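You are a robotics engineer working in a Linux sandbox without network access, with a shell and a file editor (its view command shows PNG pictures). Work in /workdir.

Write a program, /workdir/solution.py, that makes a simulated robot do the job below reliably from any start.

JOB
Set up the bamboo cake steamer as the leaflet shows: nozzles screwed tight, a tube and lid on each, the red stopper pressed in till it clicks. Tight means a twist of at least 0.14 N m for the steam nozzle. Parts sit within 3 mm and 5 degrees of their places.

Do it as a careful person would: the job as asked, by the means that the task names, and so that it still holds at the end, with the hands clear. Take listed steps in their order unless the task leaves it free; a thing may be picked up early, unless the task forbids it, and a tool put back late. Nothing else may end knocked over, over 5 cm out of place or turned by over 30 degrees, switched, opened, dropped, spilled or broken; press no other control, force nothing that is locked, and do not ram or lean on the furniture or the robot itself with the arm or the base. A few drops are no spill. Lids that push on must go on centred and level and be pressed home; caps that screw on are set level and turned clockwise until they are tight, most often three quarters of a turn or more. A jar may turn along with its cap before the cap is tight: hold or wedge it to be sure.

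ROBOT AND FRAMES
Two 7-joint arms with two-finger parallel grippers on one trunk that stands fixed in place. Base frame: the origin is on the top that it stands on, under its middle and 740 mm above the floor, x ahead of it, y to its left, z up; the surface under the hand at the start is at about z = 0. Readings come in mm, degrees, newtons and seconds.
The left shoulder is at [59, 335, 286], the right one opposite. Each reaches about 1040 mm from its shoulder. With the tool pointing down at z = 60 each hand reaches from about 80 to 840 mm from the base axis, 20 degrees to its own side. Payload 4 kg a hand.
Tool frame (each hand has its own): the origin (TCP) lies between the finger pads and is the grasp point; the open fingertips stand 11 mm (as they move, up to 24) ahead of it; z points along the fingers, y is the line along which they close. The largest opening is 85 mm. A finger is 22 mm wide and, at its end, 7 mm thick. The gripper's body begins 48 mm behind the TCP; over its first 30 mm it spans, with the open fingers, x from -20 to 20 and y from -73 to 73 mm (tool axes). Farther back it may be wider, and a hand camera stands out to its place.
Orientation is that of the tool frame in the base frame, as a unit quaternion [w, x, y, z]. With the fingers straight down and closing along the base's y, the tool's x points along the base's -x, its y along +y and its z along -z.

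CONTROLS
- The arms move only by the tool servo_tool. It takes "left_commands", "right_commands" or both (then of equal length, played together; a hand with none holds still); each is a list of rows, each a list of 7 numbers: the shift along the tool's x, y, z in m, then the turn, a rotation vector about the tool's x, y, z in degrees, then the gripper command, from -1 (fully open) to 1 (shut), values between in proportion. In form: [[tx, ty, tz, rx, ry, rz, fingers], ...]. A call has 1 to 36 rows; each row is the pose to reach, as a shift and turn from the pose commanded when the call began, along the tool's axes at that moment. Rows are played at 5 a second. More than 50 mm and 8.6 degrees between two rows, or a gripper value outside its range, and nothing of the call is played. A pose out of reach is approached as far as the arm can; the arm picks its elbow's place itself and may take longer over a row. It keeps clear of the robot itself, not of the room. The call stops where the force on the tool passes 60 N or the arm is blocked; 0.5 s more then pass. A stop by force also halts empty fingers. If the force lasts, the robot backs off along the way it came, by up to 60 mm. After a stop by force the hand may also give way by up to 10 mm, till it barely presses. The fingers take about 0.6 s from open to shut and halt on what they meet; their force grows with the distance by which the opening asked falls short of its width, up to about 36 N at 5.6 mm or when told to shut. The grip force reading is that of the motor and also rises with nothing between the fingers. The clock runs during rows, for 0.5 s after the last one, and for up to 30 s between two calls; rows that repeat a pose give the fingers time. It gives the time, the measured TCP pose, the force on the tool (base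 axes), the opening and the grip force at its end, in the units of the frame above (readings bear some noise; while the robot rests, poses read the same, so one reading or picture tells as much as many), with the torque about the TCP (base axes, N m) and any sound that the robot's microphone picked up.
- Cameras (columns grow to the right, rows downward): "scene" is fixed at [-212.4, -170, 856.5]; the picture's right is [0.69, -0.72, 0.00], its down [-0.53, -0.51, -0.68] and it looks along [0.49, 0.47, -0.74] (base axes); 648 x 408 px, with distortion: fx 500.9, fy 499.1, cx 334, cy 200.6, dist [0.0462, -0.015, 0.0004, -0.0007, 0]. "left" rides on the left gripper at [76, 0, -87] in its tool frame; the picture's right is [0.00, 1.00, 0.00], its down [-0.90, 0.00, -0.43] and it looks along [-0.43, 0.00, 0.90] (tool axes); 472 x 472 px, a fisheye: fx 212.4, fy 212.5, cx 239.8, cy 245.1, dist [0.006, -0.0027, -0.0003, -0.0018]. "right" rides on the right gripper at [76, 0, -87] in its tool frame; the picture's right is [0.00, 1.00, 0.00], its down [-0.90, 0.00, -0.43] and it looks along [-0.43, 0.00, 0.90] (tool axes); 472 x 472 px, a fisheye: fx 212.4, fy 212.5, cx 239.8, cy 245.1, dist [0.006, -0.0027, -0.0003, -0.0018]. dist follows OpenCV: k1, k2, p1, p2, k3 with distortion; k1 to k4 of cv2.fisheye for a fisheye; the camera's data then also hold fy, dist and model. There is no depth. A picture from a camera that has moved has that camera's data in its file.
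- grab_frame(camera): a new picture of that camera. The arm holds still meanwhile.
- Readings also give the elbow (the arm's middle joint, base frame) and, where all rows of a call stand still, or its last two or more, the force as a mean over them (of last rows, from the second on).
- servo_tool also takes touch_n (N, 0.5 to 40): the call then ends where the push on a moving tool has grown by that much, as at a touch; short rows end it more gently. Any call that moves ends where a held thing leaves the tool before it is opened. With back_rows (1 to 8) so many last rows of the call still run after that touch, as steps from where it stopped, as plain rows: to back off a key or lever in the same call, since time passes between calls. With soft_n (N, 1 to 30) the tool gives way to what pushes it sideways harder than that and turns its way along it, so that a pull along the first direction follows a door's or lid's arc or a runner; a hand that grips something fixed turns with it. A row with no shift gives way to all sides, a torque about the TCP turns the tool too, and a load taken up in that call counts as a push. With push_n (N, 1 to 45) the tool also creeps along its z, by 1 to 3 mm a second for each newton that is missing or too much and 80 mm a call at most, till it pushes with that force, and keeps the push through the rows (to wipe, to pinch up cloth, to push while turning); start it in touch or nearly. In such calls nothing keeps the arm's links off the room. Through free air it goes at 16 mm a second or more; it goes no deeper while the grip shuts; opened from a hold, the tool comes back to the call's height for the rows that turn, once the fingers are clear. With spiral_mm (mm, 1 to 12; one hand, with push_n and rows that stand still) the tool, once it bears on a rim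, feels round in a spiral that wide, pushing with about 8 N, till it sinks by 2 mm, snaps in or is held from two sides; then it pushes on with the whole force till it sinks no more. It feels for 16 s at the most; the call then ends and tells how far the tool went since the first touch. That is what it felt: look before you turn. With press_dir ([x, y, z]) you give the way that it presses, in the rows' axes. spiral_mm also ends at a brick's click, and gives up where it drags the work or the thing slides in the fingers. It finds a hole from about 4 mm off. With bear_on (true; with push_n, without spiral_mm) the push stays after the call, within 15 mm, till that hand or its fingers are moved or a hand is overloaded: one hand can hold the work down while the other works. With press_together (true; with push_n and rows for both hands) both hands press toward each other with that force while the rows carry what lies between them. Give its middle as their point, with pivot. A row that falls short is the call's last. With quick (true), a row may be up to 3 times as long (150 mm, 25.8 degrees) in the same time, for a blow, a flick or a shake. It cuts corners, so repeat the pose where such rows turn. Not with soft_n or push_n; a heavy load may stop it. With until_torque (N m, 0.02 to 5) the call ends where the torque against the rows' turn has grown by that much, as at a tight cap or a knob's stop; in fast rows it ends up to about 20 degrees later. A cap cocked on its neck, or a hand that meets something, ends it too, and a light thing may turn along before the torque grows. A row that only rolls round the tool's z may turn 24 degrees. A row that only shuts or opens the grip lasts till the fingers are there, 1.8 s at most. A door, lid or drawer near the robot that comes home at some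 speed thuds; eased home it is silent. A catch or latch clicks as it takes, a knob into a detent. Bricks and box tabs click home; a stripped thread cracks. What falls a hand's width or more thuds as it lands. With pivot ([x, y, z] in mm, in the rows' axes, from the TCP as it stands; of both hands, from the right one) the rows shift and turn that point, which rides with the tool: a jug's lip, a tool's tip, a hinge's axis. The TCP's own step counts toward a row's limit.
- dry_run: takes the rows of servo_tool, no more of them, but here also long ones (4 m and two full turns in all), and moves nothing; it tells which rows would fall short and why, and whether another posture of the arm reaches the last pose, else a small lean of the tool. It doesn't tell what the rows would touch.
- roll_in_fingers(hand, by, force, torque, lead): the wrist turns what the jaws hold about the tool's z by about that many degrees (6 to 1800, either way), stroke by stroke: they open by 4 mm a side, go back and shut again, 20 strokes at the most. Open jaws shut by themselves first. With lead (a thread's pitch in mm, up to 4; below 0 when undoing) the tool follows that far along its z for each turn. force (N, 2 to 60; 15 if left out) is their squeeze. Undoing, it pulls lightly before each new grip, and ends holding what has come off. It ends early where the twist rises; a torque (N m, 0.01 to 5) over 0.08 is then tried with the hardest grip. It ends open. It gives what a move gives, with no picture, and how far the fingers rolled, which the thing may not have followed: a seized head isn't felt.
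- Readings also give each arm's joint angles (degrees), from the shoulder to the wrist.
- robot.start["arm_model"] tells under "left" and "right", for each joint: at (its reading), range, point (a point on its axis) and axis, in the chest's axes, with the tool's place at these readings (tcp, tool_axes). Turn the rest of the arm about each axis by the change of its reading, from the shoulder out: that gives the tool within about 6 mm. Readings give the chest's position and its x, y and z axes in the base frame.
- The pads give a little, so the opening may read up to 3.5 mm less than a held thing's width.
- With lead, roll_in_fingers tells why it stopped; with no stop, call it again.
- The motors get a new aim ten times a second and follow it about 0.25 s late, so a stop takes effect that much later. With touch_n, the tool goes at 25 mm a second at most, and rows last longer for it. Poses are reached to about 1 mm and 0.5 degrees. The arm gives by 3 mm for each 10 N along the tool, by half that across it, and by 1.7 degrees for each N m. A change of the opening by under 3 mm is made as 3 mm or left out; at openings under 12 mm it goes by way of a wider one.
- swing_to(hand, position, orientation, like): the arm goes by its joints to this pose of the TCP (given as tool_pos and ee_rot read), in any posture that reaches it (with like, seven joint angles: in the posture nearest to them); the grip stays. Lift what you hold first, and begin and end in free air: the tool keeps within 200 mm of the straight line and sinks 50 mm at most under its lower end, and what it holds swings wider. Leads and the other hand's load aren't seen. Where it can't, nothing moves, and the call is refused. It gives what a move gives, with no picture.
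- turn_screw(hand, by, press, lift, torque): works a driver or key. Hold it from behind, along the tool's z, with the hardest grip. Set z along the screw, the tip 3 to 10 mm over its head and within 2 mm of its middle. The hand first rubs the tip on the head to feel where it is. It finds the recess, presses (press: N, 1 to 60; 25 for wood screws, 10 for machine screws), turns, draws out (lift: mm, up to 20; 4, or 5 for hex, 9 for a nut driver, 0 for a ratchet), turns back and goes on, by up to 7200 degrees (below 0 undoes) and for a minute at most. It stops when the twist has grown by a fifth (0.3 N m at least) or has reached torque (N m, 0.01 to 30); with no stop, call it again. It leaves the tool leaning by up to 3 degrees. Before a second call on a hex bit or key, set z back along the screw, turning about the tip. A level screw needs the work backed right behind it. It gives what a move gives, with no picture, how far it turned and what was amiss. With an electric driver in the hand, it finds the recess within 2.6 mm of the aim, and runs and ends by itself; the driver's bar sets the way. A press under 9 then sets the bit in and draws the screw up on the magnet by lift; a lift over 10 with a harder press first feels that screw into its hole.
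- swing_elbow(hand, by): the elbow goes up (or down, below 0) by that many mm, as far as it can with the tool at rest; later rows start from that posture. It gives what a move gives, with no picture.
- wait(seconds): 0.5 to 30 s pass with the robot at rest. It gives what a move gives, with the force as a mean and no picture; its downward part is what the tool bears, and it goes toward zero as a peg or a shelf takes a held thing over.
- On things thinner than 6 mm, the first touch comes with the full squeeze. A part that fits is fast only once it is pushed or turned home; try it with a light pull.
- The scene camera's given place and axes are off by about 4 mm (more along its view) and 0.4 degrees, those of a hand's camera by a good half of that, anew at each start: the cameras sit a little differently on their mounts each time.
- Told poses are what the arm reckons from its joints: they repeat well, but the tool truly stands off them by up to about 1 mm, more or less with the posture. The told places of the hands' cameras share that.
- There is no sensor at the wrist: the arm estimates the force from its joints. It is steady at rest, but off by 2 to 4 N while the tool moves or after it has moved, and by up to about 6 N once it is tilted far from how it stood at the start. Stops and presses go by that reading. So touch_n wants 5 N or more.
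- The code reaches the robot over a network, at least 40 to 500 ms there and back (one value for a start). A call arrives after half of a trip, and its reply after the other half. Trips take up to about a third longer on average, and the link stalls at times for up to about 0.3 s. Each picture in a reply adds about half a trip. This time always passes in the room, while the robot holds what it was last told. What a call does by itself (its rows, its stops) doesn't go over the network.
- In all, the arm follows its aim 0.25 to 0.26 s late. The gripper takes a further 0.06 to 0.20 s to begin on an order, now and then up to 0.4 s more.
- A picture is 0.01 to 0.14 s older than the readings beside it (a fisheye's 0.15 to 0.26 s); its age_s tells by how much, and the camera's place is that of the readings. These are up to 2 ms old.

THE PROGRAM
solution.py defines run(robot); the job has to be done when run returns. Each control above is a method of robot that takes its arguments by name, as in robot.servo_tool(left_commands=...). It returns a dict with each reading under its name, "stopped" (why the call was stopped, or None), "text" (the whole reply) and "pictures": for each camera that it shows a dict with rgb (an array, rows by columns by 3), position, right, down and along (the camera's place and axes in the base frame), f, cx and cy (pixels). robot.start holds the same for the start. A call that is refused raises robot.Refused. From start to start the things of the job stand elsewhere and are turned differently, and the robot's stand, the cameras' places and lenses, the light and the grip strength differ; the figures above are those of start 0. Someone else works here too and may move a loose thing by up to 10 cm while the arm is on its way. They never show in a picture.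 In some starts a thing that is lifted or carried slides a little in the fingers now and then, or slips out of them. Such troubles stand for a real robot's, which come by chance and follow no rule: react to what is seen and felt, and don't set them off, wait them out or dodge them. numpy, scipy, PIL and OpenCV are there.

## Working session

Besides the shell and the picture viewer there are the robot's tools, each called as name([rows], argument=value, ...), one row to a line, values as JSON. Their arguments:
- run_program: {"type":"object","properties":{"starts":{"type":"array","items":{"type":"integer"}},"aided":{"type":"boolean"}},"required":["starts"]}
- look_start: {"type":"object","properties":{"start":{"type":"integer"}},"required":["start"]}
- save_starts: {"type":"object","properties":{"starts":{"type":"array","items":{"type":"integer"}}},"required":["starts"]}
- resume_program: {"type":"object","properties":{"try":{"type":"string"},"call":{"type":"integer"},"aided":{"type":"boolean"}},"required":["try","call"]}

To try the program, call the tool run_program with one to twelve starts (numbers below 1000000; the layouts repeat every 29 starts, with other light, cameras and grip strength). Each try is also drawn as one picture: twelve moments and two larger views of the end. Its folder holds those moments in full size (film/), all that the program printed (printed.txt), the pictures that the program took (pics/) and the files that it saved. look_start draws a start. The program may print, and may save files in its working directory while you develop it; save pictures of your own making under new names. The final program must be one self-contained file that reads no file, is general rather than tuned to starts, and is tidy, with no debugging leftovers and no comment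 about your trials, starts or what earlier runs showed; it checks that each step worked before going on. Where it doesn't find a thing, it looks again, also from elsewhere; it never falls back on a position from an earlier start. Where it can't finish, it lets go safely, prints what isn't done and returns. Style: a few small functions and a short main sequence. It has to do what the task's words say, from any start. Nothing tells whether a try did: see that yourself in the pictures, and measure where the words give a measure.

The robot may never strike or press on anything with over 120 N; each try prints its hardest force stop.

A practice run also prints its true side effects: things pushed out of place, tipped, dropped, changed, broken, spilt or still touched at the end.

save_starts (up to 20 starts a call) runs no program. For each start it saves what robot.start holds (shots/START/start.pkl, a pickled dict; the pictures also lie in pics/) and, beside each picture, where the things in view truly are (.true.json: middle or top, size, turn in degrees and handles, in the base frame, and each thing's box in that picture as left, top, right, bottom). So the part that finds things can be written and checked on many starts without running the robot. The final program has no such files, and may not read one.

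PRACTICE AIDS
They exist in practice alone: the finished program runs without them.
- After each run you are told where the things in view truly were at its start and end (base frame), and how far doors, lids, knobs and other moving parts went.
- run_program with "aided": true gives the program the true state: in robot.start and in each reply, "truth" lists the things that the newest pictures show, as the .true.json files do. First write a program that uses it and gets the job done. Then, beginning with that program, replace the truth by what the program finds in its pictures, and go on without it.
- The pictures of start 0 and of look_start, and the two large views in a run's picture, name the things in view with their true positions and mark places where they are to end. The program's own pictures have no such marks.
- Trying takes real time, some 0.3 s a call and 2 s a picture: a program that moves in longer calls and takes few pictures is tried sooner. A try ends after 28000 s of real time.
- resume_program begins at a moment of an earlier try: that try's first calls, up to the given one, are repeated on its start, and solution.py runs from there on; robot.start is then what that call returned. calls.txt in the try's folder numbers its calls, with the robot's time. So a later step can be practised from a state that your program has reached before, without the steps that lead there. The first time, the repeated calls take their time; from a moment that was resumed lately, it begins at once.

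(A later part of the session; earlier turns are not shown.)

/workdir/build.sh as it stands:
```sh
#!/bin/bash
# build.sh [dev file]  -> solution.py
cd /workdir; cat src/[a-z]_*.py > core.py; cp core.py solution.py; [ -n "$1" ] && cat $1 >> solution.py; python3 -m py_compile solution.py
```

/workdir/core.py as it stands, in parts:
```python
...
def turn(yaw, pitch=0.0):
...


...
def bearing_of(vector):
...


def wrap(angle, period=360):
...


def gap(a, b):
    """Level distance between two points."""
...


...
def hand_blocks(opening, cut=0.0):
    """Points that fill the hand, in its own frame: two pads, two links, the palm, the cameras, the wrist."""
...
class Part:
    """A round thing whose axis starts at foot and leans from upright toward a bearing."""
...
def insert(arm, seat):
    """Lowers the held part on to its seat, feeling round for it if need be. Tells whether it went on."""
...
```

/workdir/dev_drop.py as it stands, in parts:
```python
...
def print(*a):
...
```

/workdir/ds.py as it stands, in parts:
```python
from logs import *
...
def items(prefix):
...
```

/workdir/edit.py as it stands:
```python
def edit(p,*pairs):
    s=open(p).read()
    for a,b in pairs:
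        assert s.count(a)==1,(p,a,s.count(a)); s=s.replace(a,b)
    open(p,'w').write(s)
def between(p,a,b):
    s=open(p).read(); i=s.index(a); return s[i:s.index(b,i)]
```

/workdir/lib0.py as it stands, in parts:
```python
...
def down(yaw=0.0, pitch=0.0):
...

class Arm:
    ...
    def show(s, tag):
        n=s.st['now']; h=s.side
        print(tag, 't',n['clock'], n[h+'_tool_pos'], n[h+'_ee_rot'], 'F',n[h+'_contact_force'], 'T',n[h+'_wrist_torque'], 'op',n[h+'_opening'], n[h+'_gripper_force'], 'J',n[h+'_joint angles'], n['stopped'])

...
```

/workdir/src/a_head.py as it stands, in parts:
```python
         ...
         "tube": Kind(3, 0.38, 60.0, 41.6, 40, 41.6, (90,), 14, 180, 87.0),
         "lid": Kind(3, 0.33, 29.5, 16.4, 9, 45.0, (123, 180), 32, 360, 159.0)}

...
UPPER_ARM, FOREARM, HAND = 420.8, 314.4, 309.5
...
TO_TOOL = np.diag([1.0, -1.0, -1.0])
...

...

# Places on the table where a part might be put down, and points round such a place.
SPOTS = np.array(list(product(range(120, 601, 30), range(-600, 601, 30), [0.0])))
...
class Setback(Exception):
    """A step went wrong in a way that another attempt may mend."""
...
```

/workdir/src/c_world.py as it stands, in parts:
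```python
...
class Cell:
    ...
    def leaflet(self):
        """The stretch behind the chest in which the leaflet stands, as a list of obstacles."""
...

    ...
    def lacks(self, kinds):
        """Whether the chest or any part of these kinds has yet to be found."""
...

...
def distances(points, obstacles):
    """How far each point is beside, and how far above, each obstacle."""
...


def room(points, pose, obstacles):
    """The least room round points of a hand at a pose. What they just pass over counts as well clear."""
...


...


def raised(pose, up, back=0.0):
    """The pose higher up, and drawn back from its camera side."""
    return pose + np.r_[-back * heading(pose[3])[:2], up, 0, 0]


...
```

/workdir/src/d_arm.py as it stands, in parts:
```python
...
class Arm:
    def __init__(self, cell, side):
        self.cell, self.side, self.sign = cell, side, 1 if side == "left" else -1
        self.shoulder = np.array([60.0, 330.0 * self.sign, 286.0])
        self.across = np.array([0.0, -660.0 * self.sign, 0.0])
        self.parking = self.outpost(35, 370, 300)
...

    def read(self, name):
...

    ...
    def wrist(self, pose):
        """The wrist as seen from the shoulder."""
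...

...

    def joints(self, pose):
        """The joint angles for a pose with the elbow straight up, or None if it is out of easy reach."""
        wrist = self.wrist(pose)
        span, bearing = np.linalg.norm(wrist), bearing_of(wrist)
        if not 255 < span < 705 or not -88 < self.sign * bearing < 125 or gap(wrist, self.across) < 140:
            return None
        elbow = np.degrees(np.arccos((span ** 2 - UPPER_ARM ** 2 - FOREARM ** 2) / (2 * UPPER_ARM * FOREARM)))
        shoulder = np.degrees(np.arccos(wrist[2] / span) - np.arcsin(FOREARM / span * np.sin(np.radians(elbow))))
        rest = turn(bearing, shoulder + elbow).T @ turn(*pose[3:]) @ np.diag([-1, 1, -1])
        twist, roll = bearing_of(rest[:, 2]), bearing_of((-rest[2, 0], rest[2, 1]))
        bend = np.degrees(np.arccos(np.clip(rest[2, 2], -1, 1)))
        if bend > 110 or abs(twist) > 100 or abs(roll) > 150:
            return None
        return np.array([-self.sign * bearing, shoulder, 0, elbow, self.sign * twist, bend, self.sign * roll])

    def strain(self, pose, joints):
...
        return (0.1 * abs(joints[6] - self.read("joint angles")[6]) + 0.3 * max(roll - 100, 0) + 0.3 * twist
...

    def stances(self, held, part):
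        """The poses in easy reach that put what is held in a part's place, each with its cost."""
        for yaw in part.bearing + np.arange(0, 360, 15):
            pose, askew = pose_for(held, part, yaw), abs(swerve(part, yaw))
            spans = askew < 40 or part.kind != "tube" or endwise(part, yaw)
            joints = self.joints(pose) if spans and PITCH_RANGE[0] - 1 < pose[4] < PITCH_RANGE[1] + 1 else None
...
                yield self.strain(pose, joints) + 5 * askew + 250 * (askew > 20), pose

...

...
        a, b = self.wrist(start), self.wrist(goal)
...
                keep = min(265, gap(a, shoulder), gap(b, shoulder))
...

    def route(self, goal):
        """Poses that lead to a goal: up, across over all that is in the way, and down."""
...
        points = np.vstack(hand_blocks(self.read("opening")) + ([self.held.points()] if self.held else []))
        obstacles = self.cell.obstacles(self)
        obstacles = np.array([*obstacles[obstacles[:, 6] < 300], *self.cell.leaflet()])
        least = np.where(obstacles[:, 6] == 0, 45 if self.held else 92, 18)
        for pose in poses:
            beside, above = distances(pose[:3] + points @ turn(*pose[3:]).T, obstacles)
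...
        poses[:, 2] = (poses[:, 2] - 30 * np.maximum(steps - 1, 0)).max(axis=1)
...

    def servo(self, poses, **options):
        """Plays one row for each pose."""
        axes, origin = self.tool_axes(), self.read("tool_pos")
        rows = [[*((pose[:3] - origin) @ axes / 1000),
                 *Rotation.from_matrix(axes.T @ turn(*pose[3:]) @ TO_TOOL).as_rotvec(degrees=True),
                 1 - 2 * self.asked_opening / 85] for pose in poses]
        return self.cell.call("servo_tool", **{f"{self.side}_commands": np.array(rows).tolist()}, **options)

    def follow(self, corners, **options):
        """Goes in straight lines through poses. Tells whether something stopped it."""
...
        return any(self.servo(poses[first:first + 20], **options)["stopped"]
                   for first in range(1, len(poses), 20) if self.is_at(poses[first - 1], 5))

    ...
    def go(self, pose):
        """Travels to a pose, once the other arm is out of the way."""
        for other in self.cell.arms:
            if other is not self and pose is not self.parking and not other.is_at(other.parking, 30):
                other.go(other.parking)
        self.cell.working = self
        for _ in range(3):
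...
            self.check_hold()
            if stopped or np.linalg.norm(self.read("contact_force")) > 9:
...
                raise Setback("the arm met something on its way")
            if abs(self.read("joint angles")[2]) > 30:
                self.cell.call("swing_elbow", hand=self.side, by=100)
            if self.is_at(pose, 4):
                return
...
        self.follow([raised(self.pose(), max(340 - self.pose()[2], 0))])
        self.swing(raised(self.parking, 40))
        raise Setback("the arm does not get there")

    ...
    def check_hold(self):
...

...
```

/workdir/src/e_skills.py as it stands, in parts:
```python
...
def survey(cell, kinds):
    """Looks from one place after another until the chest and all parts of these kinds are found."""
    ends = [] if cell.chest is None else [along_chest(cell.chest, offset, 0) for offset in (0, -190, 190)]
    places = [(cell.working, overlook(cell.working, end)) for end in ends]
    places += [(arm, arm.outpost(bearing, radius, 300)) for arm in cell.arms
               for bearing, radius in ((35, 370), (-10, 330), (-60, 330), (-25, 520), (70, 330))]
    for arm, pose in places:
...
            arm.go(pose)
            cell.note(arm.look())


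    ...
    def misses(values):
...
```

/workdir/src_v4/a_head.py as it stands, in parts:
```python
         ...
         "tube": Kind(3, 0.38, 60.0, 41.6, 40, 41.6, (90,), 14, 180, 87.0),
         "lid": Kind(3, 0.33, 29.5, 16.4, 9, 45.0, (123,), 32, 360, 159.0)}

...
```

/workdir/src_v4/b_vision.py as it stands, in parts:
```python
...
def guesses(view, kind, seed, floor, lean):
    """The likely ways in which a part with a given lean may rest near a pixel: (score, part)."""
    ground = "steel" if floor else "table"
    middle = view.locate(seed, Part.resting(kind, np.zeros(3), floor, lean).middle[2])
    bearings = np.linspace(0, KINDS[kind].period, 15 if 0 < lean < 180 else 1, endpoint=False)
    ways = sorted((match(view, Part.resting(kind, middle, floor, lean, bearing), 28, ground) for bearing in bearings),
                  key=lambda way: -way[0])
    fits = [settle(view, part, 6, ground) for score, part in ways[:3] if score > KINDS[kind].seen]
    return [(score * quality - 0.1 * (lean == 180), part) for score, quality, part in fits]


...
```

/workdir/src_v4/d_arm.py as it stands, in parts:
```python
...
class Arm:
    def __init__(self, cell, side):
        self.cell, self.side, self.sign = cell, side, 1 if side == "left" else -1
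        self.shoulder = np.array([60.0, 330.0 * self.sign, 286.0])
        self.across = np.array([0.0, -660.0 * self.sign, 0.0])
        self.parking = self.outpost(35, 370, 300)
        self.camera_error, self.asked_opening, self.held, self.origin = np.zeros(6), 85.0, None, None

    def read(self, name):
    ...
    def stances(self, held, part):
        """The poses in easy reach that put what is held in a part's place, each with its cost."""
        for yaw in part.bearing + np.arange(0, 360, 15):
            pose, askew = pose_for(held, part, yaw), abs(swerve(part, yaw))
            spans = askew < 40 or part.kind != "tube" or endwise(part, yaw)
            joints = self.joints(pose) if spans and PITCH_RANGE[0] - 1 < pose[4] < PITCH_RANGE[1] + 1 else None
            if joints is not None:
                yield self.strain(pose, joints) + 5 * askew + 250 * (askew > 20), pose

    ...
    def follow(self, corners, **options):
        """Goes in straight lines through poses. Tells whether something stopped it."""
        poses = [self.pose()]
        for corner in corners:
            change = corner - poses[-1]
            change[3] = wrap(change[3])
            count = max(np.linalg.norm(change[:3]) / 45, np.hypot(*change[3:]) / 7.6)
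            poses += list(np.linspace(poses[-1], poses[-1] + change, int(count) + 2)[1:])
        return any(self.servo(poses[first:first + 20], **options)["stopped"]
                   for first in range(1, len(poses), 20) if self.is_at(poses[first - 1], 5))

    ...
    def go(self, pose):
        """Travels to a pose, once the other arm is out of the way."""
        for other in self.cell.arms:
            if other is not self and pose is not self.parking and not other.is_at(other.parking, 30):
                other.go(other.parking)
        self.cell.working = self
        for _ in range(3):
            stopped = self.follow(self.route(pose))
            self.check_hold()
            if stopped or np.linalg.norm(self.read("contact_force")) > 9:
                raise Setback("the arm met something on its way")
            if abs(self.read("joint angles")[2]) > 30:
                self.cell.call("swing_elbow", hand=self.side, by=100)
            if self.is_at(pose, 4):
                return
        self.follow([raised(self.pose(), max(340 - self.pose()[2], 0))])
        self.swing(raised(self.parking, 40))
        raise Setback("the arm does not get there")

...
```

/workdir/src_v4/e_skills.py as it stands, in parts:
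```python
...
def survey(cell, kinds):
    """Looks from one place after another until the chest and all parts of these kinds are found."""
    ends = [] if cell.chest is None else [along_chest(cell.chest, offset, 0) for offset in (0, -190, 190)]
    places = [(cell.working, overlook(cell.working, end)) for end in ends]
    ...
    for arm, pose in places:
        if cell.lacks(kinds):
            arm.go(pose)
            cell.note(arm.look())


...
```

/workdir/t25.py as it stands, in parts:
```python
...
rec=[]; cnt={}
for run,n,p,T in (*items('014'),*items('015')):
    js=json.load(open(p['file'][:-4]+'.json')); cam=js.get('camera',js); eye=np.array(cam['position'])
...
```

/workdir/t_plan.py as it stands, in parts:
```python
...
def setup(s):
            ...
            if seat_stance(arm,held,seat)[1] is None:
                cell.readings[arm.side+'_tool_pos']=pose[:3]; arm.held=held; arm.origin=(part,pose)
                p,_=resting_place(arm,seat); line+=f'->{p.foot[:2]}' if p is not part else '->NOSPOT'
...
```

```bash
cd /workdir && python3 - <<'EOF'
from edit import *
p='src/d_arm.py'
edit(p,
(between(p,'    def route(self, goal):','    def servo(self'),
'''    def course(self, goal):
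        """Poses on the way to a goal. The wrist keeps off the shoulders, and a far roll is made near upright."""
        start, roll = self.pose(), -self.sign * self.read("joint angles")[6]
        a, b = self.wrist(start), self.wrist(goal)
        keys = [(*a[:2], start[2], roll + wrap(start[3] - bearing_of(a) - roll), start[4]),
                (*b[:2], goal[2], wrap(goal[3] - bearing_of(b)), goal[4])]
        if abs(keys[1][3] - keys[0][3]) > 45:
            keys[1:1] = [(*np.multiply(key[:2], min(630 / np.hypot(*key[:2]), 1)), *key[2:4], np.copysign(15, key[4]))
                         for key in keys if abs(key[4]) > 15]
        for *wrist, z, roll, pitch in in_steps(keys, 38, 7.4):
            for shoulder in np.zeros(2), self.across[:2]:
                keep = min(265, gap(a, shoulder), gap(b, shoulder))
                wrist += (wrist - shoulder) * max(keep / gap(wrist, shoulder) - 1, 0)
            yaw = bearing_of(wrist) + roll
            yield np.r_[wrist + (self.shoulder - HAND * turn(yaw, pitch)[:, 2])[:2], z, yaw, pitch]

    def route(self, goal):
        """Poses that lead to a goal: up, across over all that is in the way, and down."""
        poses = np.array(list(self.course(goal)))
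        points = np.vstack(hand_blocks(self.read("opening")) + ([self.held.points()] if self.held else []))
        obstacles = self.cell.obstacles(self)
        obstacles = np.array([*obstacles[obstacles[:, 6] < 300], *self.cell.leaflet()])
        least = np.where(obstacles[:, 6] == 0, 45 if self.held else 92, 18)
        for pose in poses:
            beside, above = distances(pose[:3] + points @ turn(*pose[3:]).T, obstacles)
            pose[2] += max((least - above)[beside < 22].max(), 0)
        steps = np.abs(np.subtract.outer(np.arange(len(poses)), np.arange(len(poses))))
        poses[:, 2] = (poses[:, 2] - 30 * np.maximum(steps - 1, 0)).max(axis=1)
        return np.array([*poses, goal])

'''),
(between(p,'        poses = [self.pose()]\n        for corner','        return any(self.servo'),
'''        corners = np.array([self.pose(), *corners])
        corners[:, 3] = np.unwrap(corners[:, 3], period=360)
        poses = in_steps(corners, 45, 7.6)
'''),
(between(p,'            stopped = self.follow(self.route(pose))','            if abs(self.read("joint angles")[2])'),
'''            route = self.route(pose)
            stopped = self.follow(route)
            self.check_hold()
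            if stopped or np.linalg.norm(self.read("contact_force")) > 9:
                self.misses.append(self.wrist(pose))
                passed = np.argmin(np.linalg.norm(route[:, :3] - self.pose()[:3], axis=1))
                self.follow(route[:passed][:-4:-1])
                raise Setback("the arm met something on its way")
'''),
('''        self.follow([raised(self.pose(), max(340''','''        self.misses.append(self.wrist(pose))
        self.follow([raised(self.pose(), max(340'''),
('''        self.camera_error, self.asked_opening, self.held, self.origin = np.zeros(6), 85.0, None, None
''','''        self.camera_error, self.asked_opening, self.misses = np.zeros(6), 85.0, []
        self.held = self.origin = None
'''),
('''    def joints(self, pose):''','''    def strays(self, pose):
        """Whether the hand or the wrist would leave the work area round the chest, beyond which walls may stand."""
        centre = (350, 0) if self.cell.chest is None else self.cell.chest
        return max(gap(pose, centre), gap(self.shoulder + self.wrist(pose), centre)) > WORK_AREA

    def joints(self, pose):'''),
(between(p,'        """How awkward a pose is','    def stances('),
'''        """How awkward a pose is: far rolled or twisted, stretched out, close to the other arm, or missed before."""
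        (_, _, _, elbow, twist, _, roll), wrist = np.abs(joints), self.wrist(pose)
        return (0.1 * abs(joints[6] - self.read("joint angles")[6]) + 0.3 * max(roll - 100, 0) + 0.3 * twist
                + 0.5 * max(55 - elbow, 0) + 0.5 * max(260 - gap(wrist, self.across), 0)
                + 300 * sum(gap(wrist, miss) < 60 for miss in self.misses))

'''),
('            if joints is not None:\n                yield','            if joints is not None and not self.strays(pose):\n                yield'),
)
edit('src/c_world.py',('def raised(pose','''def in_steps(corners, shift, angle):
    """Straight lines through corners, cut into steps of no more than a shift and an angle."""
    steps = [corners[0]]
    for corner in corners[1:]:
        change = np.subtract(corner, steps[-1])
        count = max(np.linalg.norm(change[:3]) / shift, np.hypot(*change[3:]) / angle)
        steps += list(np.linspace(steps[-1], corner, int(count) + 2)[1:])
    return steps


def raised(pose'''))
edit('src/a_head.py',('# Places on the table where','''# The radius round the chest within which the hands and wrists work.
WORK_AREA = 650

# Places on the table where'''),('45.0, (123,), 32','45.0, (123, 180), 32'))
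edit('src/e_skills.py',('        if cell.lacks(kinds):\n','        if cell.lacks(kinds) and not arm.strays(pose):\n'))
EOF
./build.sh && python3 t_plan.py | cut -c1-200
```

```text
0 mean 133 leaflet [273]  r10 l l-20->[240. 420.] l-10 r l l r10 l-10 l-30->[210. 210.] 1.4s
1 mean 175 leaflet [233]  l r l r r l l-30->[240. 300.] l l r 1.2s
2 mean 176 leaflet [236]  l l l l-30->[240. 420.] r r10[184] l[92] l l l 1.4s
3 mean 146 leaflet [254]  r l10 l r r-10 r[84] l l l l 1.4s
4 mean 98 leaflet [235]  r l r r10 r l l r l l 1.3s
5 mean 230 leaflet [220]  l r10[72] r10[94] l r r-10[156] l r r l-20->[270. 360.] 1.1s
6 mean 207 leaflet [247]  r-10[105] l l l-10 r l-10 r10[157] r-40->[270. -90.] l l 1.1s
7 mean 144 leaflet [248]  r l r-10[99] r-10[94] r l l r r l 1.1s
8 mean 103 leaflet [286]  r l-30->[ 180. -270.] l l r l l[86] r l l-30->[210. 330.] 1.5s
9 mean 67 leaflet [279]  l l10[112] l l-10 r l r10 r l l[89] 1.3s
10 mean 135 leaflet [241]  r l-10 l l r l l l l l 1.3s
11 mean 142 leaflet [258]  r r l r l10 l l-10 r r-20->[ 300. -270.] l 1.3s
12 mean 167 leaflet [238]  l r r r-10[158] r10 l-10 l-30->[240. 360.] r l l 1.0s
13 mean 120 leaflet [252]  r r r10[88] l l-10[95] l[88] l-10 r-10 r-10 r 1.4s
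14 mean 193 leaflet [221]  r l r-10[90] l-10 r l l r-10 l l-10 1.1s
15 mean 139 leaflet [274]  r l10[79] l r-10 r l l l10 l l 1.0s
16 mean 186 leaflet [255]  l l10[79] l l r r-10[182] l-10 l l10 l 0.9s
17 mean 145 leaflet [280]  l l r10 r[80] l l l l10 l l 1.0s
18 mean 116 leaflet [227]  l l r l l l r-10 r r r 1.0s
19 mean 137 leaflet [238]  r10 l r-10[134] l-10 r l-10 l r l l 1.0s
20 mean 199 leaflet [231]  l r l r r l l-20->[270. 330.] l-10[161] l l 1.1s
21 mean 122 leaflet [220]  r r-10[78] l r-10[71] l l l r l10 r 1.0s
22 mean 144 leaflet [246]  r-10[92] l r l r[102] l l-30->[270. 300.] l l10 l 1.0s
23 mean 129 leaflet [249]  r-10 r l10 r r r r r l-10[153] r 0.8s
24 mean 140 leaflet [259]  r l l l r l-20->[210. 390.] l l l l 0.9s
25 mean 174 leaflet []  l-10 l l l-10 l l l l-20->[270. 300.] l l 1.1s
26 mean 142 leaflet [260]  r l r[95] l r r-10[140] l r r l 1.0s
27 mean 121 leaflet [253]  r l r r-10 r l r-10 r-10 l r-10[88] 1.0s
28 mean 149 leaflet [231]  r r l l r l-10 l l l r10 1.1s
```

```bash
cd /workdir && python3 - <<'EOF'
from edit import *
p='src/d_arm.py'
edit(p,('''        for *wrist, z, roll, pitch in in_steps(keys, 38, 7.4):
''','''        for step in in_steps(np.array(keys), 38, 7.4):
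            wrist, (z, roll, pitch) = step[:2].copy(), step[2:]
'''))
edit('src/c_world.py',('change = np.subtract(corner, steps[-1])','change = corner - steps[-1]'))
EOF
./build.sh; cat src_v4/[a-z]_*.py > core_old.py; cat > t29.py <<'EOF'
from t_plan import *
import core_old, core
rng=np.random.default_rng(0)
def raw(arm,pose):
    wrist=arm.wrist(pose); span,b=np.linalg.norm(wrist),bearing_of(wrist)
    if span>730: return 'far'
    if span<245: return 'near'
    elbow=np.degrees(np.arccos((span**2-UPPER_ARM**2-FOREARM**2)/(2*UPPER_ARM*FOREARM)))
    sh=np.degrees(np.arccos(wrist[2]/span)-np.arcsin(FOREARM/span*np.sin(np.radians(elbow))))
    rest=turn(b,sh+elbow).T@turn(*pose[3:])@np.diag([-1,1,-1])
    tw,ro=bearing_of(rest[:,2]),bearing_of((-rest[2,0],rest[2,1])); bend=np.degrees(np.arccos(np.clip(rest[2,2],-1,1)))
    return 'bend' if bend>116 else 'twist' if abs(tw)>110 else 'roll' if abs(ro)>172 else None
def put(cell,arm,pose):
    cell.readings[arm.side+'_tool_pos']=pose[:3]; cell.readings[arm.side+'_ee_rot']=np.roll(Rotation.from_matrix(turn(*pose[3:])@TO_TOOL).as_quat(),1); cell.readings[arm.side+'_joint angles']=arm.joints(pose)
from collections import Counter
C={'old':Counter(),'new':Counter()}; L={'old':[],'new':[]}
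for trial in range(60):
    cell=setup(rng.integers(29)); arm=cell.arms[rng.integers(2)]
    def rnd():
        while 1:
            p=np.r_[rng.uniform(120,600),rng.uniform(-500,500),rng.uniform(20,120),rng.uniform(-180,180),rng.choice([0,rng.uniform(-58,43),-58,43])]
            if arm.joints(p) is not None and not arm.strays(p) and arm.strain(p,arm.joints(p))<80 and room(np.vstack(hand_blocks(50,cut=10)),p,cell.obstacles(arm))>7: return p
    for k in range(12):
        a,b=rnd(),rnd(); put(cell,arm,a); arm.held=Part('nozzle',(0,0,-30))
        for name,f in (('old',core_old.Arm.route),('new',core.Arm.route)):
            R=np.array([a,*f(arm,b)]); R[:,3]=np.unwrap(R[:,3],period=360); P=in_steps(R,45,7.6)
            bad=[x for x in (raw(arm,p) for p in P) if x]; C[name][bad[0] if bad else 'ok']+=1; L[name].append(len(P))
            C[name]['stray']+=max(max(gap(p,cell.chest),gap(arm.shoulder+arm.wrist(p),cell.chest)) for p in P)>720
print(C,{k:np.mean(v) for k,v in L.items()})
EOF
python3 t29.py
```

```text
{'old': Counter({'ok': 642, 'bend': 46, 'far': 32, 'stray': 0}), 'new': Counter({'ok': 641, 'bend': 45, 'far': 32, 'roll': 2, 'stray': 0})} {'old': np.float64(30.744444444444444), 'new': np.float64(32.31527777777778)}
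```

```bash
cd /workdir && grep -n "does not get" runs/01[3-6]*/log.txt | cut -c1-120; python3 - <<'EOF'
import re
L=open('runs/016_start67/log.txt').read().split('\n')
for i,l in enumerate(L):
    if 'does not get' in l:
        for x in L[i-9:i+1]: print(re.sub(r' +',' ',re.sub(r' Tz\S+|servo_t| cpu \S+|left_=|right=','',x))[:260])
        print()
EOF
```

```text
runs/014_start35/log.txt:382:fit stopper 0 - the arm does not get there
runs/014_start50/log.txt:117:fit stopper 0 - the arm does not get there
runs/014_start50/log.txt:127:fit stopper 0 - the arm does not get there
runs/014_start50/log.txt:137:fit stopper 0 - the arm does not get there
runs/014_start50/log.txt:147:fit stopper 0 - the arm does not get there
runs/014_start50/log.txt:157:fit stopper 0 - the arm does not get there
runs/014_start50/log.txt:168:fit stopper 0 - the arm does not get there
runs/014_start50/log.txt:180:fit stopper 0 - the arm does not get there
runs/014_start50/log.txt:190:fit stopper 0 - the arm does not get there
runs/014_start50/log.txt:200:fit stopper 0 - the arm does not get there
runs/014_start62/log.txt:852:fit lid 1 - the arm does not get there
runs/014_start62/log.txt:865:fit lid 1 - the arm does not get there
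runs/014_start62/log.txt:878:fit lid 1 - the arm does not get there
runs/014_start62/log.txt:891:fit lid 1 - the arm does not get there
runs/014_start62/log.txt:904:fit lid 1 - the arm does not get there
runs/014_start62/log.txt:917:fit lid 1 - the arm does not get there
runs/014_start62/log.txt:930:fit lid 1 - the arm does not get there
runs/014_start62/log.txt:939:stand_back - the arm does not get there
runs/014_start62/log.txt:950:stand_back - the arm does not get there
runs/014_start62/log.txt:961:stand_back - the arm does not get there
runs/014_start62/log.txt:972:stand_back - the arm does not get there
runs/014_start62/log.txt:983:stand_back - the arm does not get there
runs/014_start62/log.txt:994:stand_back - the arm does not get there
runs/014_start62/log.txt:1005:stand_back - the arm does not get there
runs/014_start62/log.txt:1016:stand_back - the arm does not get there
runs/014_start62/log.txt:1027:stand_back - the arm does not get there
runs/014_start62/log.txt:1038:stand_back - the arm does not get there
runs/014_start62/log.txt:1049:stand_back - the arm does not get there
runs/014_start62/log.txt:1060:stand_back - the arm does not get there
runs/014_start62/log.txt:1067:inspect - the arm does not get there
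runs/014_start62/log.txt:1077:inspect - the arm does not get there
runs/014_start62/log.txt:1087:inspect - the arm does not get there
runs/014_start62/log.txt:1097:inspect - the arm does not get there
runs/014_start62/log.txt:1107:inspect - the arm does not get there
runs/014_start62/log.txt:1117:inspect - the arm does not get there
runs/014_start62/log.txt:1127:inspect - the arm does not get there
runs/014_start62/log.txt:1137:inspect - the arm does not get there
runs/014_start62/log.txt:1147:inspect - the arm does not get there
runs/014_start62/log.txt:1157:inspect - the arm does not get there
runs/014_start62/log.txt:1167:inspect - the arm does not get there
runs/014_start62/log.txt:1177:inspect - the arm does not get there
runs/014_start62/log.txt:1185:stand_back - the arm does not get there
runs/014_start62/log.txt:1196:stand_back - the arm does not get there
runs/014_start62/log.txt:1207:stand_back - the arm does not get there
runs/014_start62/log.txt:1218:stand_back - the arm does not get there
runs/014_start62/log.txt:1229:stand_back - the arm does not get there
runs/014_start62/log.txt:1240:stand_back - the arm does not get there
runs/014_start62/log.txt:1251:stand_back - the arm does not get there
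runs/014_start62/log.txt:1262:stand_back - the arm does not get there
runs/014_start62/log.txt:1273:stand_back - the arm does not get there
runs/014_start62/log.txt:1284:stand_back - the arm does not get there
runs/014_start62/log.txt:1295:stand_back - the arm does not get there
runs/014_start62/log.txt:1306:stand_back - the arm does not get there
runs/014_start68/log.txt:774:fit lid 3 - the arm does not get there
runs/016_start67/log.txt:269:fit tube 1 - the arm does not get there
runs/016_start67/log.txt:532:fit lid 1 - the arm does not get there
 #192 609.3 l 3 touch=9 [ 254.5 -378.2 28. -64.9 -40.2] F[ 0.6 -1.1 -2.1] o63.6 J[ 88 57 16 87 37 -3 -56] 
 #193 611.0 l 1 [ 254.4 -378.2 28.2 -64.9 -40.3] F[ 0.3 -1.4 -2.1] o41.6 J[ 88 57 16 87 37 -3 -56] 
 insert: False
 resting_place: [ 240. -300. 40.1] lean 0.0 14.779984872579178 pose [ 235.1 -295.1 59.1 135. 43. ]
 #194 613.8 l 20 [ 190.9 -354.8 82.4 -80.3 -32.4] F[ 1.1 -0.5 -1.8] o41.6 J[ 68 50 -18 87 45 16 -37] {'left hand out of reach, approached as far as the arm can': "row 7 (row 7: the arm would meet the robot's body; short by 13.0 mm and 3.0 degrees)"}
 #195 614.8 l 20 [ 191. -354.6 82.3 -80.3 -32.4] F[ 0.9 -0.5 -1.9] o41.6 J[ 68 50 -18 87 45 16 -37] {'left hand out of reach, approached as far as the arm can': "row 2 (row 2: the arm would meet the robot's body; short by 15.0 mm and 4.0 degrees)"}
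 #196 615.8 l 20 [ 191. -354.6 82.3 -80.3 -32.4] F[ 0.9 -0.6 -1.9] o41.6 J[ 68 50 -18 87 45 16 -37] {'left hand out of reach, approached as far as the arm can': "row 2 (row 2: the arm would meet the robot's body; short by 15.0 mm and 4.0 degrees)"}
 #197 618.1 l 6 [ 191.3 -354.7 254.7 -80.3 -32.4] F[ 2.9 -1.6 -1.8] o41.6 J[ 56 42 -44 76 44 44 -28] {'left hand out of reach, approached as far as the arm can': 'row 5 (row 5: the arm would meet the other arm; short by 42.0 mm and 0.0 degrees)'}
 #198 623.3 l swing_t [362.6 542.1 339.8 34.7 -0.1] F[ 0.8 0.5 -1.8] o41.1 J[-35 8 0 92 0 80 0] 
fit tube 1 - the arm does not get there

 #383 986.4 r 4 touch=9 [ 242. 196.7 25.1 -181.7 -53.2] F[-0.3 1.7 2.7] o67.5 J[ 46 78 -15 46 -27 92 133] 
 #384 988.1 r 1 [ 242. 196.8 25.4 -181.8 -53.2] F[-0.2 1.6 2.8] o43.1 J[ 46 78 -15 46 -27 92 133] 
 insert: False
 resting_place: [240. 180. 17.] lean 0.0 15.095810774901679 pose [249.5 182.5 28.3 15. 43. ]
 #385 992.1 r 20 [ 443.1 279.9 274.4 -247. -14.9] F[2.5 0.8 2.1] o42.9 J[ 53 66 12 2 -25 104 57] {'right hand out of reach, approached as far as the arm can': 'row 15 (row 15: joint 4 at its end (1 is at the shoulder); short by 36.0 mm and 8.0 degrees)'}
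 #386 993.7 r 19 [ 443.5 277.6 277.5 -247.4 -14.7] F[3.5 0.6 2. ] o42.9 J[ 52 66 15 2 -28 104 56] {'right hand out of reach, approached as far as the arm can': 'row 2 (row 2: joint 4 at its end (1 is at the shoulder); short by 33.0 mm and 7.0 degrees)'}
 #387 995.2 r 19 [ 444.4 274.6 281.1 -248.8 -14.1] F[2.3 1.4 2.4] o42.9 J[ 53 65 16 2 -28 105 55] {'right hand out of reach, approached as far as the arm can': 'row 2 (row 2: joint 4 at its end (1 is at the shoulder); short by 28.0 mm and 6.0 degrees)'}
 #388 996.9 r 2 [ 443. 272.5 290.3 -248.8 -14.3] F[0.7 0.9 1.1] o42.9 J[ 53 64 18 2 -31 105 55] {'right hand out of reach, approached as far as the arm can': 'row 1 (row 1: joint 4 at its end (1 is at the shoulder); short by 21.0 mm and 1.0 degrees)'}
 #389 999.4 r swing_t [ 513.3 199.8 299. -267.4 -12.9] F[ 2.2 -0.9 1.7] o0.0 J[ 50 54 21 25 -27 94 50] stopped (right hand): the held thing left the tool; the commanded pose is now the measured one {'heard': 'thud', 'stopped (right hand)': 'the held thing left
fit lid 1 - the arm does not get there
```

```bash
cd /workdir && python3 - <<'EOF'
from edit import *
p='src/d_arm.py'
edit(p,(between(p,'        if abs(keys[1][3] - keys[0][3]) > 45:','        for step in in_steps'),
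'''        if gap(a, b) > 100 or abs(keys[1][3] - keys[0][3]) > 30:
            keys[1:1] = [(*np.multiply(key[:2], min(600 / np.hypot(*key[:2]), 1)), *key[2:4], np.clip(key[4], -11, 11))
                         for key in keys if abs(key[4]) > 11 or np.hypot(*key[:2]) > 600]
'''))
edit('t29.py',("C[name][bad[0] if bad else 'ok']+=1;","C[name][bad[0] if bad else 'ok']+=1; bad and name=='new' and len(sys.argv)>1 and print(bad[0],len(bad),arm.side,a,b,[p for p in P if raw(arm,p)][0],arm.wrist([p for p in P if raw(arm,p)][0]));"),
("if arm.joints(p) is not None and","if arm.joints(p) is not None and arm.joints(raised(p,60)) is not None and"))
EOF
./build.sh; python3 t29.py 1 | tail -25
```

```text
far 2 left [570. 148. 112. -93.   0.] [584. -87. 112. 110.   0.] [584. -87. 313. 110.   0.] [ 524. -417.  336.]
bend 1 left [503. 345. 109. -67.   0.] [455. 397. 115.  -4.  43.] [455. 397. 277.  -4.  43.] [606.  52. 217.]
far 5 left [ 574. -288.   38.  163.   25.] [474. 463. 105. -46.   0.] [ 574. -288.  238.  163.   25.] [ 387. -580.  232.]
far 4 left [600. -17.  40.  75.  21.] [ 534. -172.   38.    9.    0.] [ 513. -150.  313.    9.    0.] [ 453. -480.  336.]
bend 3 right [ 517. -303.   71.   49.   43.] [ 492. -447.   47.   71.   43.] [ 517. -303.  309.   49.   43.] [597. 186. 250.]
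far 4 right [ 403. -339.  106.   23.    0.] [596. 106.  36. -78.   0.] [572.  87. 313. -78.   0.] [512. 417. 336.]
bend 1 left [ 360. -149.   81. -169.    0.] [596. 343.  79. 107. -58.] [596. 343. 318. 107. -58.] [ 612. -239.  196.]
bend 5 left [ 451.  434.  107. -103.   27.] [502. 433. 103. -17.  43.] [557. 406. 319. -17.  24.] [617.  40. 316.]
bend 1 right [ 420. -261.  109.   13.   43.] [ 335. -415.   34.   75.    0.] [ 420. -261.  291.   13.   43.] [566. 116. 232.]
bend 6 right [ 560. -367.   43.  113.  -58.] [436. 275.  64. 118. -17.] [ 560. -367.  239.  113.  -58.] [ 604. -278.  117.]
bend 5 right [ 274. -448.   92.  -53.    0.] [ 534. -359.  104. -125.  -58.] [ 554. -307.  319. -125.  -38.] [604. 178. 278.]
far 1 right [566. 101.  79. 159.   0.] [267. -20. 114.  54.   0.] [566. 101. 313. 159.  -0.] [506. 431. 336.]
far 3 right [480.  28. 106. 128.   0.] [591.  93.  56. -21.   0.] [571.  76. 313. -21.   0.] [511. 406. 336.]
bend 6 right [ 481. -252.   62.   27.   43.] [224. 263.  82.  85.   0.] [ 481. -252.  232.   27.   43.] [608. 175. 173.]
bend 5 right [ 481. -382.  104.  128.    0.] [473. -96. 101.  -6.  43.] [ 526. -116.  318.   -6.   24.] [590. 201. 315.]
bend 4 right [ 592. -103.   95.   92.   43.] [ 488. -243.   32.   -1.  -12.] [ 592. -103.  274.   92.   43.] [525. 438. 215.]
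far 3 right [ 597.   78.   55. -111.   -1.] [222.  65.  90. -16.   0.] [ 597.   78.  270. -111.   -1.] [539. 415. 294.]
far 2 left [ 580. -203.   29. -100.  -24.] [323. 440.  77.  94.  43.] [ 580. -203.  277. -100.  -24.] [ 542. -410.  274.]
bend 3 left [ 599. -212.  109.    2.  -58.] [538. 155.  78. -76.  43.] [535. 113. 318. -76.  30.] [ 512. -368.  299.]
far 1 left [501.  42. 103. -98. -58.] [571. -80.  95.  63.   0.] [571. -80. 313.  63.   0.] [ 511. -410.  336.]
bend 2 left [569. 116.  94. -89.  43.] [ 514.  -25.   91. -125.    0.] [569. 116. 319. -89.  43.] [ 514. -425.  260.]
bend 2 left [215. 402.  65. -43.  43.] [ 494.   86.   81. -154.  -43.] [ 509.  100.  319. -154.  -36.] [ 615. -151.  282.]
far 4 left [209. -85.  69.  13.  28.] [ 567. -138.   47. -147.    0.] [ 545. -118.  313. -147.    0.] [ 485. -448.  336.]
far 3 left [267. 129.  98.  16.  43.] [ 575. -108.   38. -120.    0.] [ 555.  -92.  313. -120.    0.] [ 495. -422.  336.]
{'old': Counter({'ok': 649, 'bend': 41, 'far': 27, 'twist': 2, 'near': 1, 'stray': 0}), 'new': Counter({'ok': 655, 'bend': 38, 'far': 27, 'stray': 0})} {'old': np.float64(30.240277777777777), 'new': np.float64(33.24444444444445)}
```

```bash
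cd /workdir && sed -i 's/if arm.joints(p) is not None and arm.joints(raised/if cell.behind(p[:3])<20 and arm.joints(p) is not None and arm.joints(raised/' t29.py && python3 t29.py 1 | tail -15
```

```text
{'old': Counter({'ok': 720, 'stray': 0}), 'new': Counter({'ok': 720, 'stray': 0})} {'old': np.float64(25.834722222222222), 'new': np.float64(28.96388888888889)}
```

```bash
cd /workdir && sed -i 's/arm=cell.arms\[rng.integers(2)\]$/arm=cell.arms[rng.integers(2)]; [cell.stacks[k].extend(["nozzle","tube","lid"]) for k in (1,2,3)]/; s/arm.joints(p))<80/arm.joints(p))<100/; s/range(60)/range(150)/; s/rng.choice(\[0,rng.uniform(-58,43),-58,43\])/rng.choice([0,rng.uniform(-58,43),-58,43,-58,43])/; s/rng.uniform(20,120)/rng.uniform(20,70)/' t29.py && python3 t29.py 1 | tail -15; cat > /tmp/x.py <<'EOF'
import sys; sys.path.insert(0,'/workdir')
exec(open('/workdir/t29.py').read().split('from collections')[0])
for s,k,a,b in ((9,1,(242,196.8,25.4,-181.8,-53.2),(249.5,182.5,53.3,15,43)),(9,0,(254.4,-378.2,28.2,-64.9,-40.3),(235.1,-295.1,84.1,135,43))):
    cell=setup(s); arm=cell.arms[k]; [cell.stacks[j].extend(["nozzle","tube"]) for j in (1,2,3)]; cell.loose=[]
    a=np.array(a,float); b=np.array(b,float); put(cell,arm,a); arm.held=Part('nozzle',(0,0,-30))
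    for f in core_old.Arm.route,core.Arm.route:
        R=np.array([a,*f(arm,b)]); R[:,3]=np.unwrap(R[:,3],period=360); P=in_steps(R,45,7.6); print(len(P),[raw(arm,p) for p in P if raw(arm,p)], 'bearing',max(abs(bearing_of(arm.wrist(p))) for p in P))
EOF
python3 /tmp/x.py
```

```text
bend 1 right [ 522. -116.   63.   69.   43.] [214. 209.  68. -62.  43.] [ 522. -116.  227.   69.   43.] [537. 411. 167.]
roll 2 right [ 257.  432.   44. -108.   43.] [ 441. -280.   52.   20.   43.] [ 220.  319.   99. -108.   17.] [131. 561. 108.]
bend 1 left [ 286. -380.   52.   64.   14.] [564. 369.  43. -41.  43.] [564. 369. 227. -41.  43.] [664. -98. 167.]
bend 3 right [ 499. -245.   54.   25.   43.] [279. -91.  40.  12.   0.] [ 499. -245.  210.   25.   43.] [630. 174. 150.]
bend 1 left [256. -80.  28. -93.  43.] [432. 416.  51.   7.  43.] [432. 416. 277.   7.  43.] [581. 111. 217.]
{'old': Counter({'ok': 1795, 'bend': 4, 'twist': 1, 'stray': 0}), 'new': Counter({'ok': 1795, 'bend': 4, 'roll': 1, 'stray': 0})} {'old': np.float64(26.14611111111111), 'new': np.float64(29.92888888888889)}
33 ['far', 'far', 'far', 'far', 'far', 'far', 'far', 'far', 'far', 'far', 'bend', 'bend', 'bend', 'bend', 'bend'] bearing 55.25318521702094
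40 [] bearing 55.25318521702095Traceback (most recent call last):
  File "/tmp/x.py", line 7, in <module>
    R=np.array([a,*f(arm,b)]); R[:,3]=np.unwrap(R[:,3],period=360); P=in_steps(R,45,7.6); print(len(P),[raw(arm,p) for p in P if raw(arm,p)], 'bearing',max(abs(bearing_of(arm.wrist(p))) for p in P))
                   ~^^^^^^^
  File "/workdir/core_old.py", line 623, in route
    roll = -self.sign * self.read("joint angles")[6]
                        ~~~~~~~~~~~~~~~~~~~~~~~~~^^^
IndexError: invalid index to scalar variable.
```

```bash
cd /workdir && sed -i "s/\*items('015'))/*items('015'),*items('016'))/" t25.py && python3 t25.py && (python3 t26.py lid "{'base':base}" & python3 t26.py stopper "{'base':base}"; wait; python3 t26.py nozzle "{'base':base}")
```

```text
Counter({('lid', 0): 102, ('nozzle', 0): 100, ('stopper', 0): 71, ('stopper', 90): 36, ('nozzle', 109): 29, ('stopper', 62): 19, ('lid', 180): 18, ('stopper', 180): 14, ('lid', 123): 13, ('nozzle', 113): 7, ('nozzle', 180): 5, ('nozzle', 110): 4, ('nozzle', 112): 3, ('nozzle', 111): 2})
base
   (0, 'far') 46 score min 0.00 med 0.82 margins -0.25 -0.20 -0.09 -0.05 -0.05 -0.05 -0.04 -0.02 -0.02 med 0.03
   (0, 'near') 56 score min 0.00 med 0.79 margins -0.28 -0.13 -0.09 -0.05 -0.00 0.00 0.02 0.05 0.06 med 0.15
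   (123, 'far') 7 score min 0.27 med 0.45 margins 0.13 0.21 0.27 0.33 0.33 0.45 0.51 med 0.33
   (123, 'near') 6 score min 0.00 med 0.21 margins 0.00 0.00 0.15 0.16 0.21 0.23 med 0.16
   (180, 'far') 9 score min 0.86 med 0.94 margins 0.16 0.18 0.21 0.22 0.22 0.57 0.61 0.98 0.98 med 0.22
   (180, 'near') 9 score min 0.75 med 0.82 margins 0.40 0.41 0.41 0.42 0.62 0.62 0.63 0.64 0.66 med 0.62
base
   (0, 'far') 35 score min 0.20 med 0.84 margins -0.10 -0.10 -0.09 -0.05 -0.03 -0.03 -0.01 0.02 0.04 med 0.09
   (0, 'near') 36 score min 0.34 med 0.87 margins 0.04 0.04 0.10 0.11 0.12 0.13 0.13 0.14 0.16 med 0.20
   (62, 'far') 9 score min 0.00 med 0.66 margins -0.17 -0.07 -0.06 -0.05 -0.04 -0.03 0.00 0.15 0.17 med -0.04
   (62, 'near') 10 score min 0.17 med 0.59 margins -0.02 -0.01 0.01 0.03 0.04 0.05 0.06 0.08 0.08 med 0.04
   (90, 'far') 17 score min 0.00 med 0.70 margins -0.04 0.00 0.04 0.11 0.12 0.13 0.13 0.14 0.15 med 0.15
   (90, 'near') 19 score min 0.44 med 0.78 margins -0.20 -0.02 0.00 0.09 0.18 0.18 0.27 0.28 0.30 med 0.32
   (180, 'far') 8 score min 0.00 med 0.28 margins 0.00 0.00 0.00 0.02 0.15 0.17 0.19 0.23 med 0.08
   (180, 'near') 6 score min 0.00 med 0.00 margins 0.00 0.00 0.00 0.00 0.24 0.33 med 0.00
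base
   (0, 'far') 45 score min 0.00 med 0.90 margins -0.21 -0.11 -0.07 -0.05 -0.03 -0.01 0.00 0.01 0.02 med 0.07
   (0, 'near') 55 score min 0.00 med 0.85 margins -0.33 -0.04 -0.01 0.00 0.00 0.00 0.00 0.00 0.01 med 0.11
   (109, 'far') 24 score min 0.00 med 0.64 margins -0.01 0.00 0.00 0.00 0.00 0.03 0.09 0.10 0.17 med 0.20
   (109, 'near') 21 score min 0.46 med 0.78 margins 0.16 0.19 0.22 0.22 0.26 0.27 0.34 0.35 0.36 med 0.40
   (180, 'far') 2 score min 0.84 med 0.91 margins 0.31 0.51 med 0.41
   (180, 'near') 3 score min 0.89 med 0.92 margins 0.68 0.69 0.73 med 0.69
```

```bash
cd /workdir && python3 - <<'EOF'
from edit import *
edit('src/b_vision.py',('score * quality - 0.1 * (lean == 180)','score * quality * (0.7 if lean == 180 else 1)'))
EOF
./build.sh; (timeout 500 python3 t28.py 1 64 > /tmp/a.txt & timeout 500 python3 t28.py 2 64 main > /tmp/b.txt; wait); cut -c1-250 /tmp/a.txt /tmp/b.txt
```

```text
NOGRIP 23 stopper 90 [ 309. -414.] b38 room 9
NOGRIP 23 stopper 62 [ 305. -405.] b315 room 11
NOGRIP 2 nozzle 180 [302. 361.] b35 room 8
('stopper', 90) {2: 9, 'NOGRIP': 1}
('stopper', 62) {1: 6, 'NOGRIP': 1, 2: 2}
('stopper', 180) {3: 2, 2: 7}
('nozzle', 109) {1: 5, 2: 4}
('nozzle', 180) {2: 8, 'NOGRIP': 1}
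('tube', 90) {2: 5, 1: 4}
('lid', 123) {1: 2, 2: 7}
worst cpu 7.135067938000006
('nozzle', 109) {1: 13, 2: 19}
('tube', 90) {2: 11, 1: 21}
worst cpu 2.0905942699999995
```

```bash
cd /workdir && ./build.sh && grep -c "_print\|DROP" solution.py
```

```text
0
```

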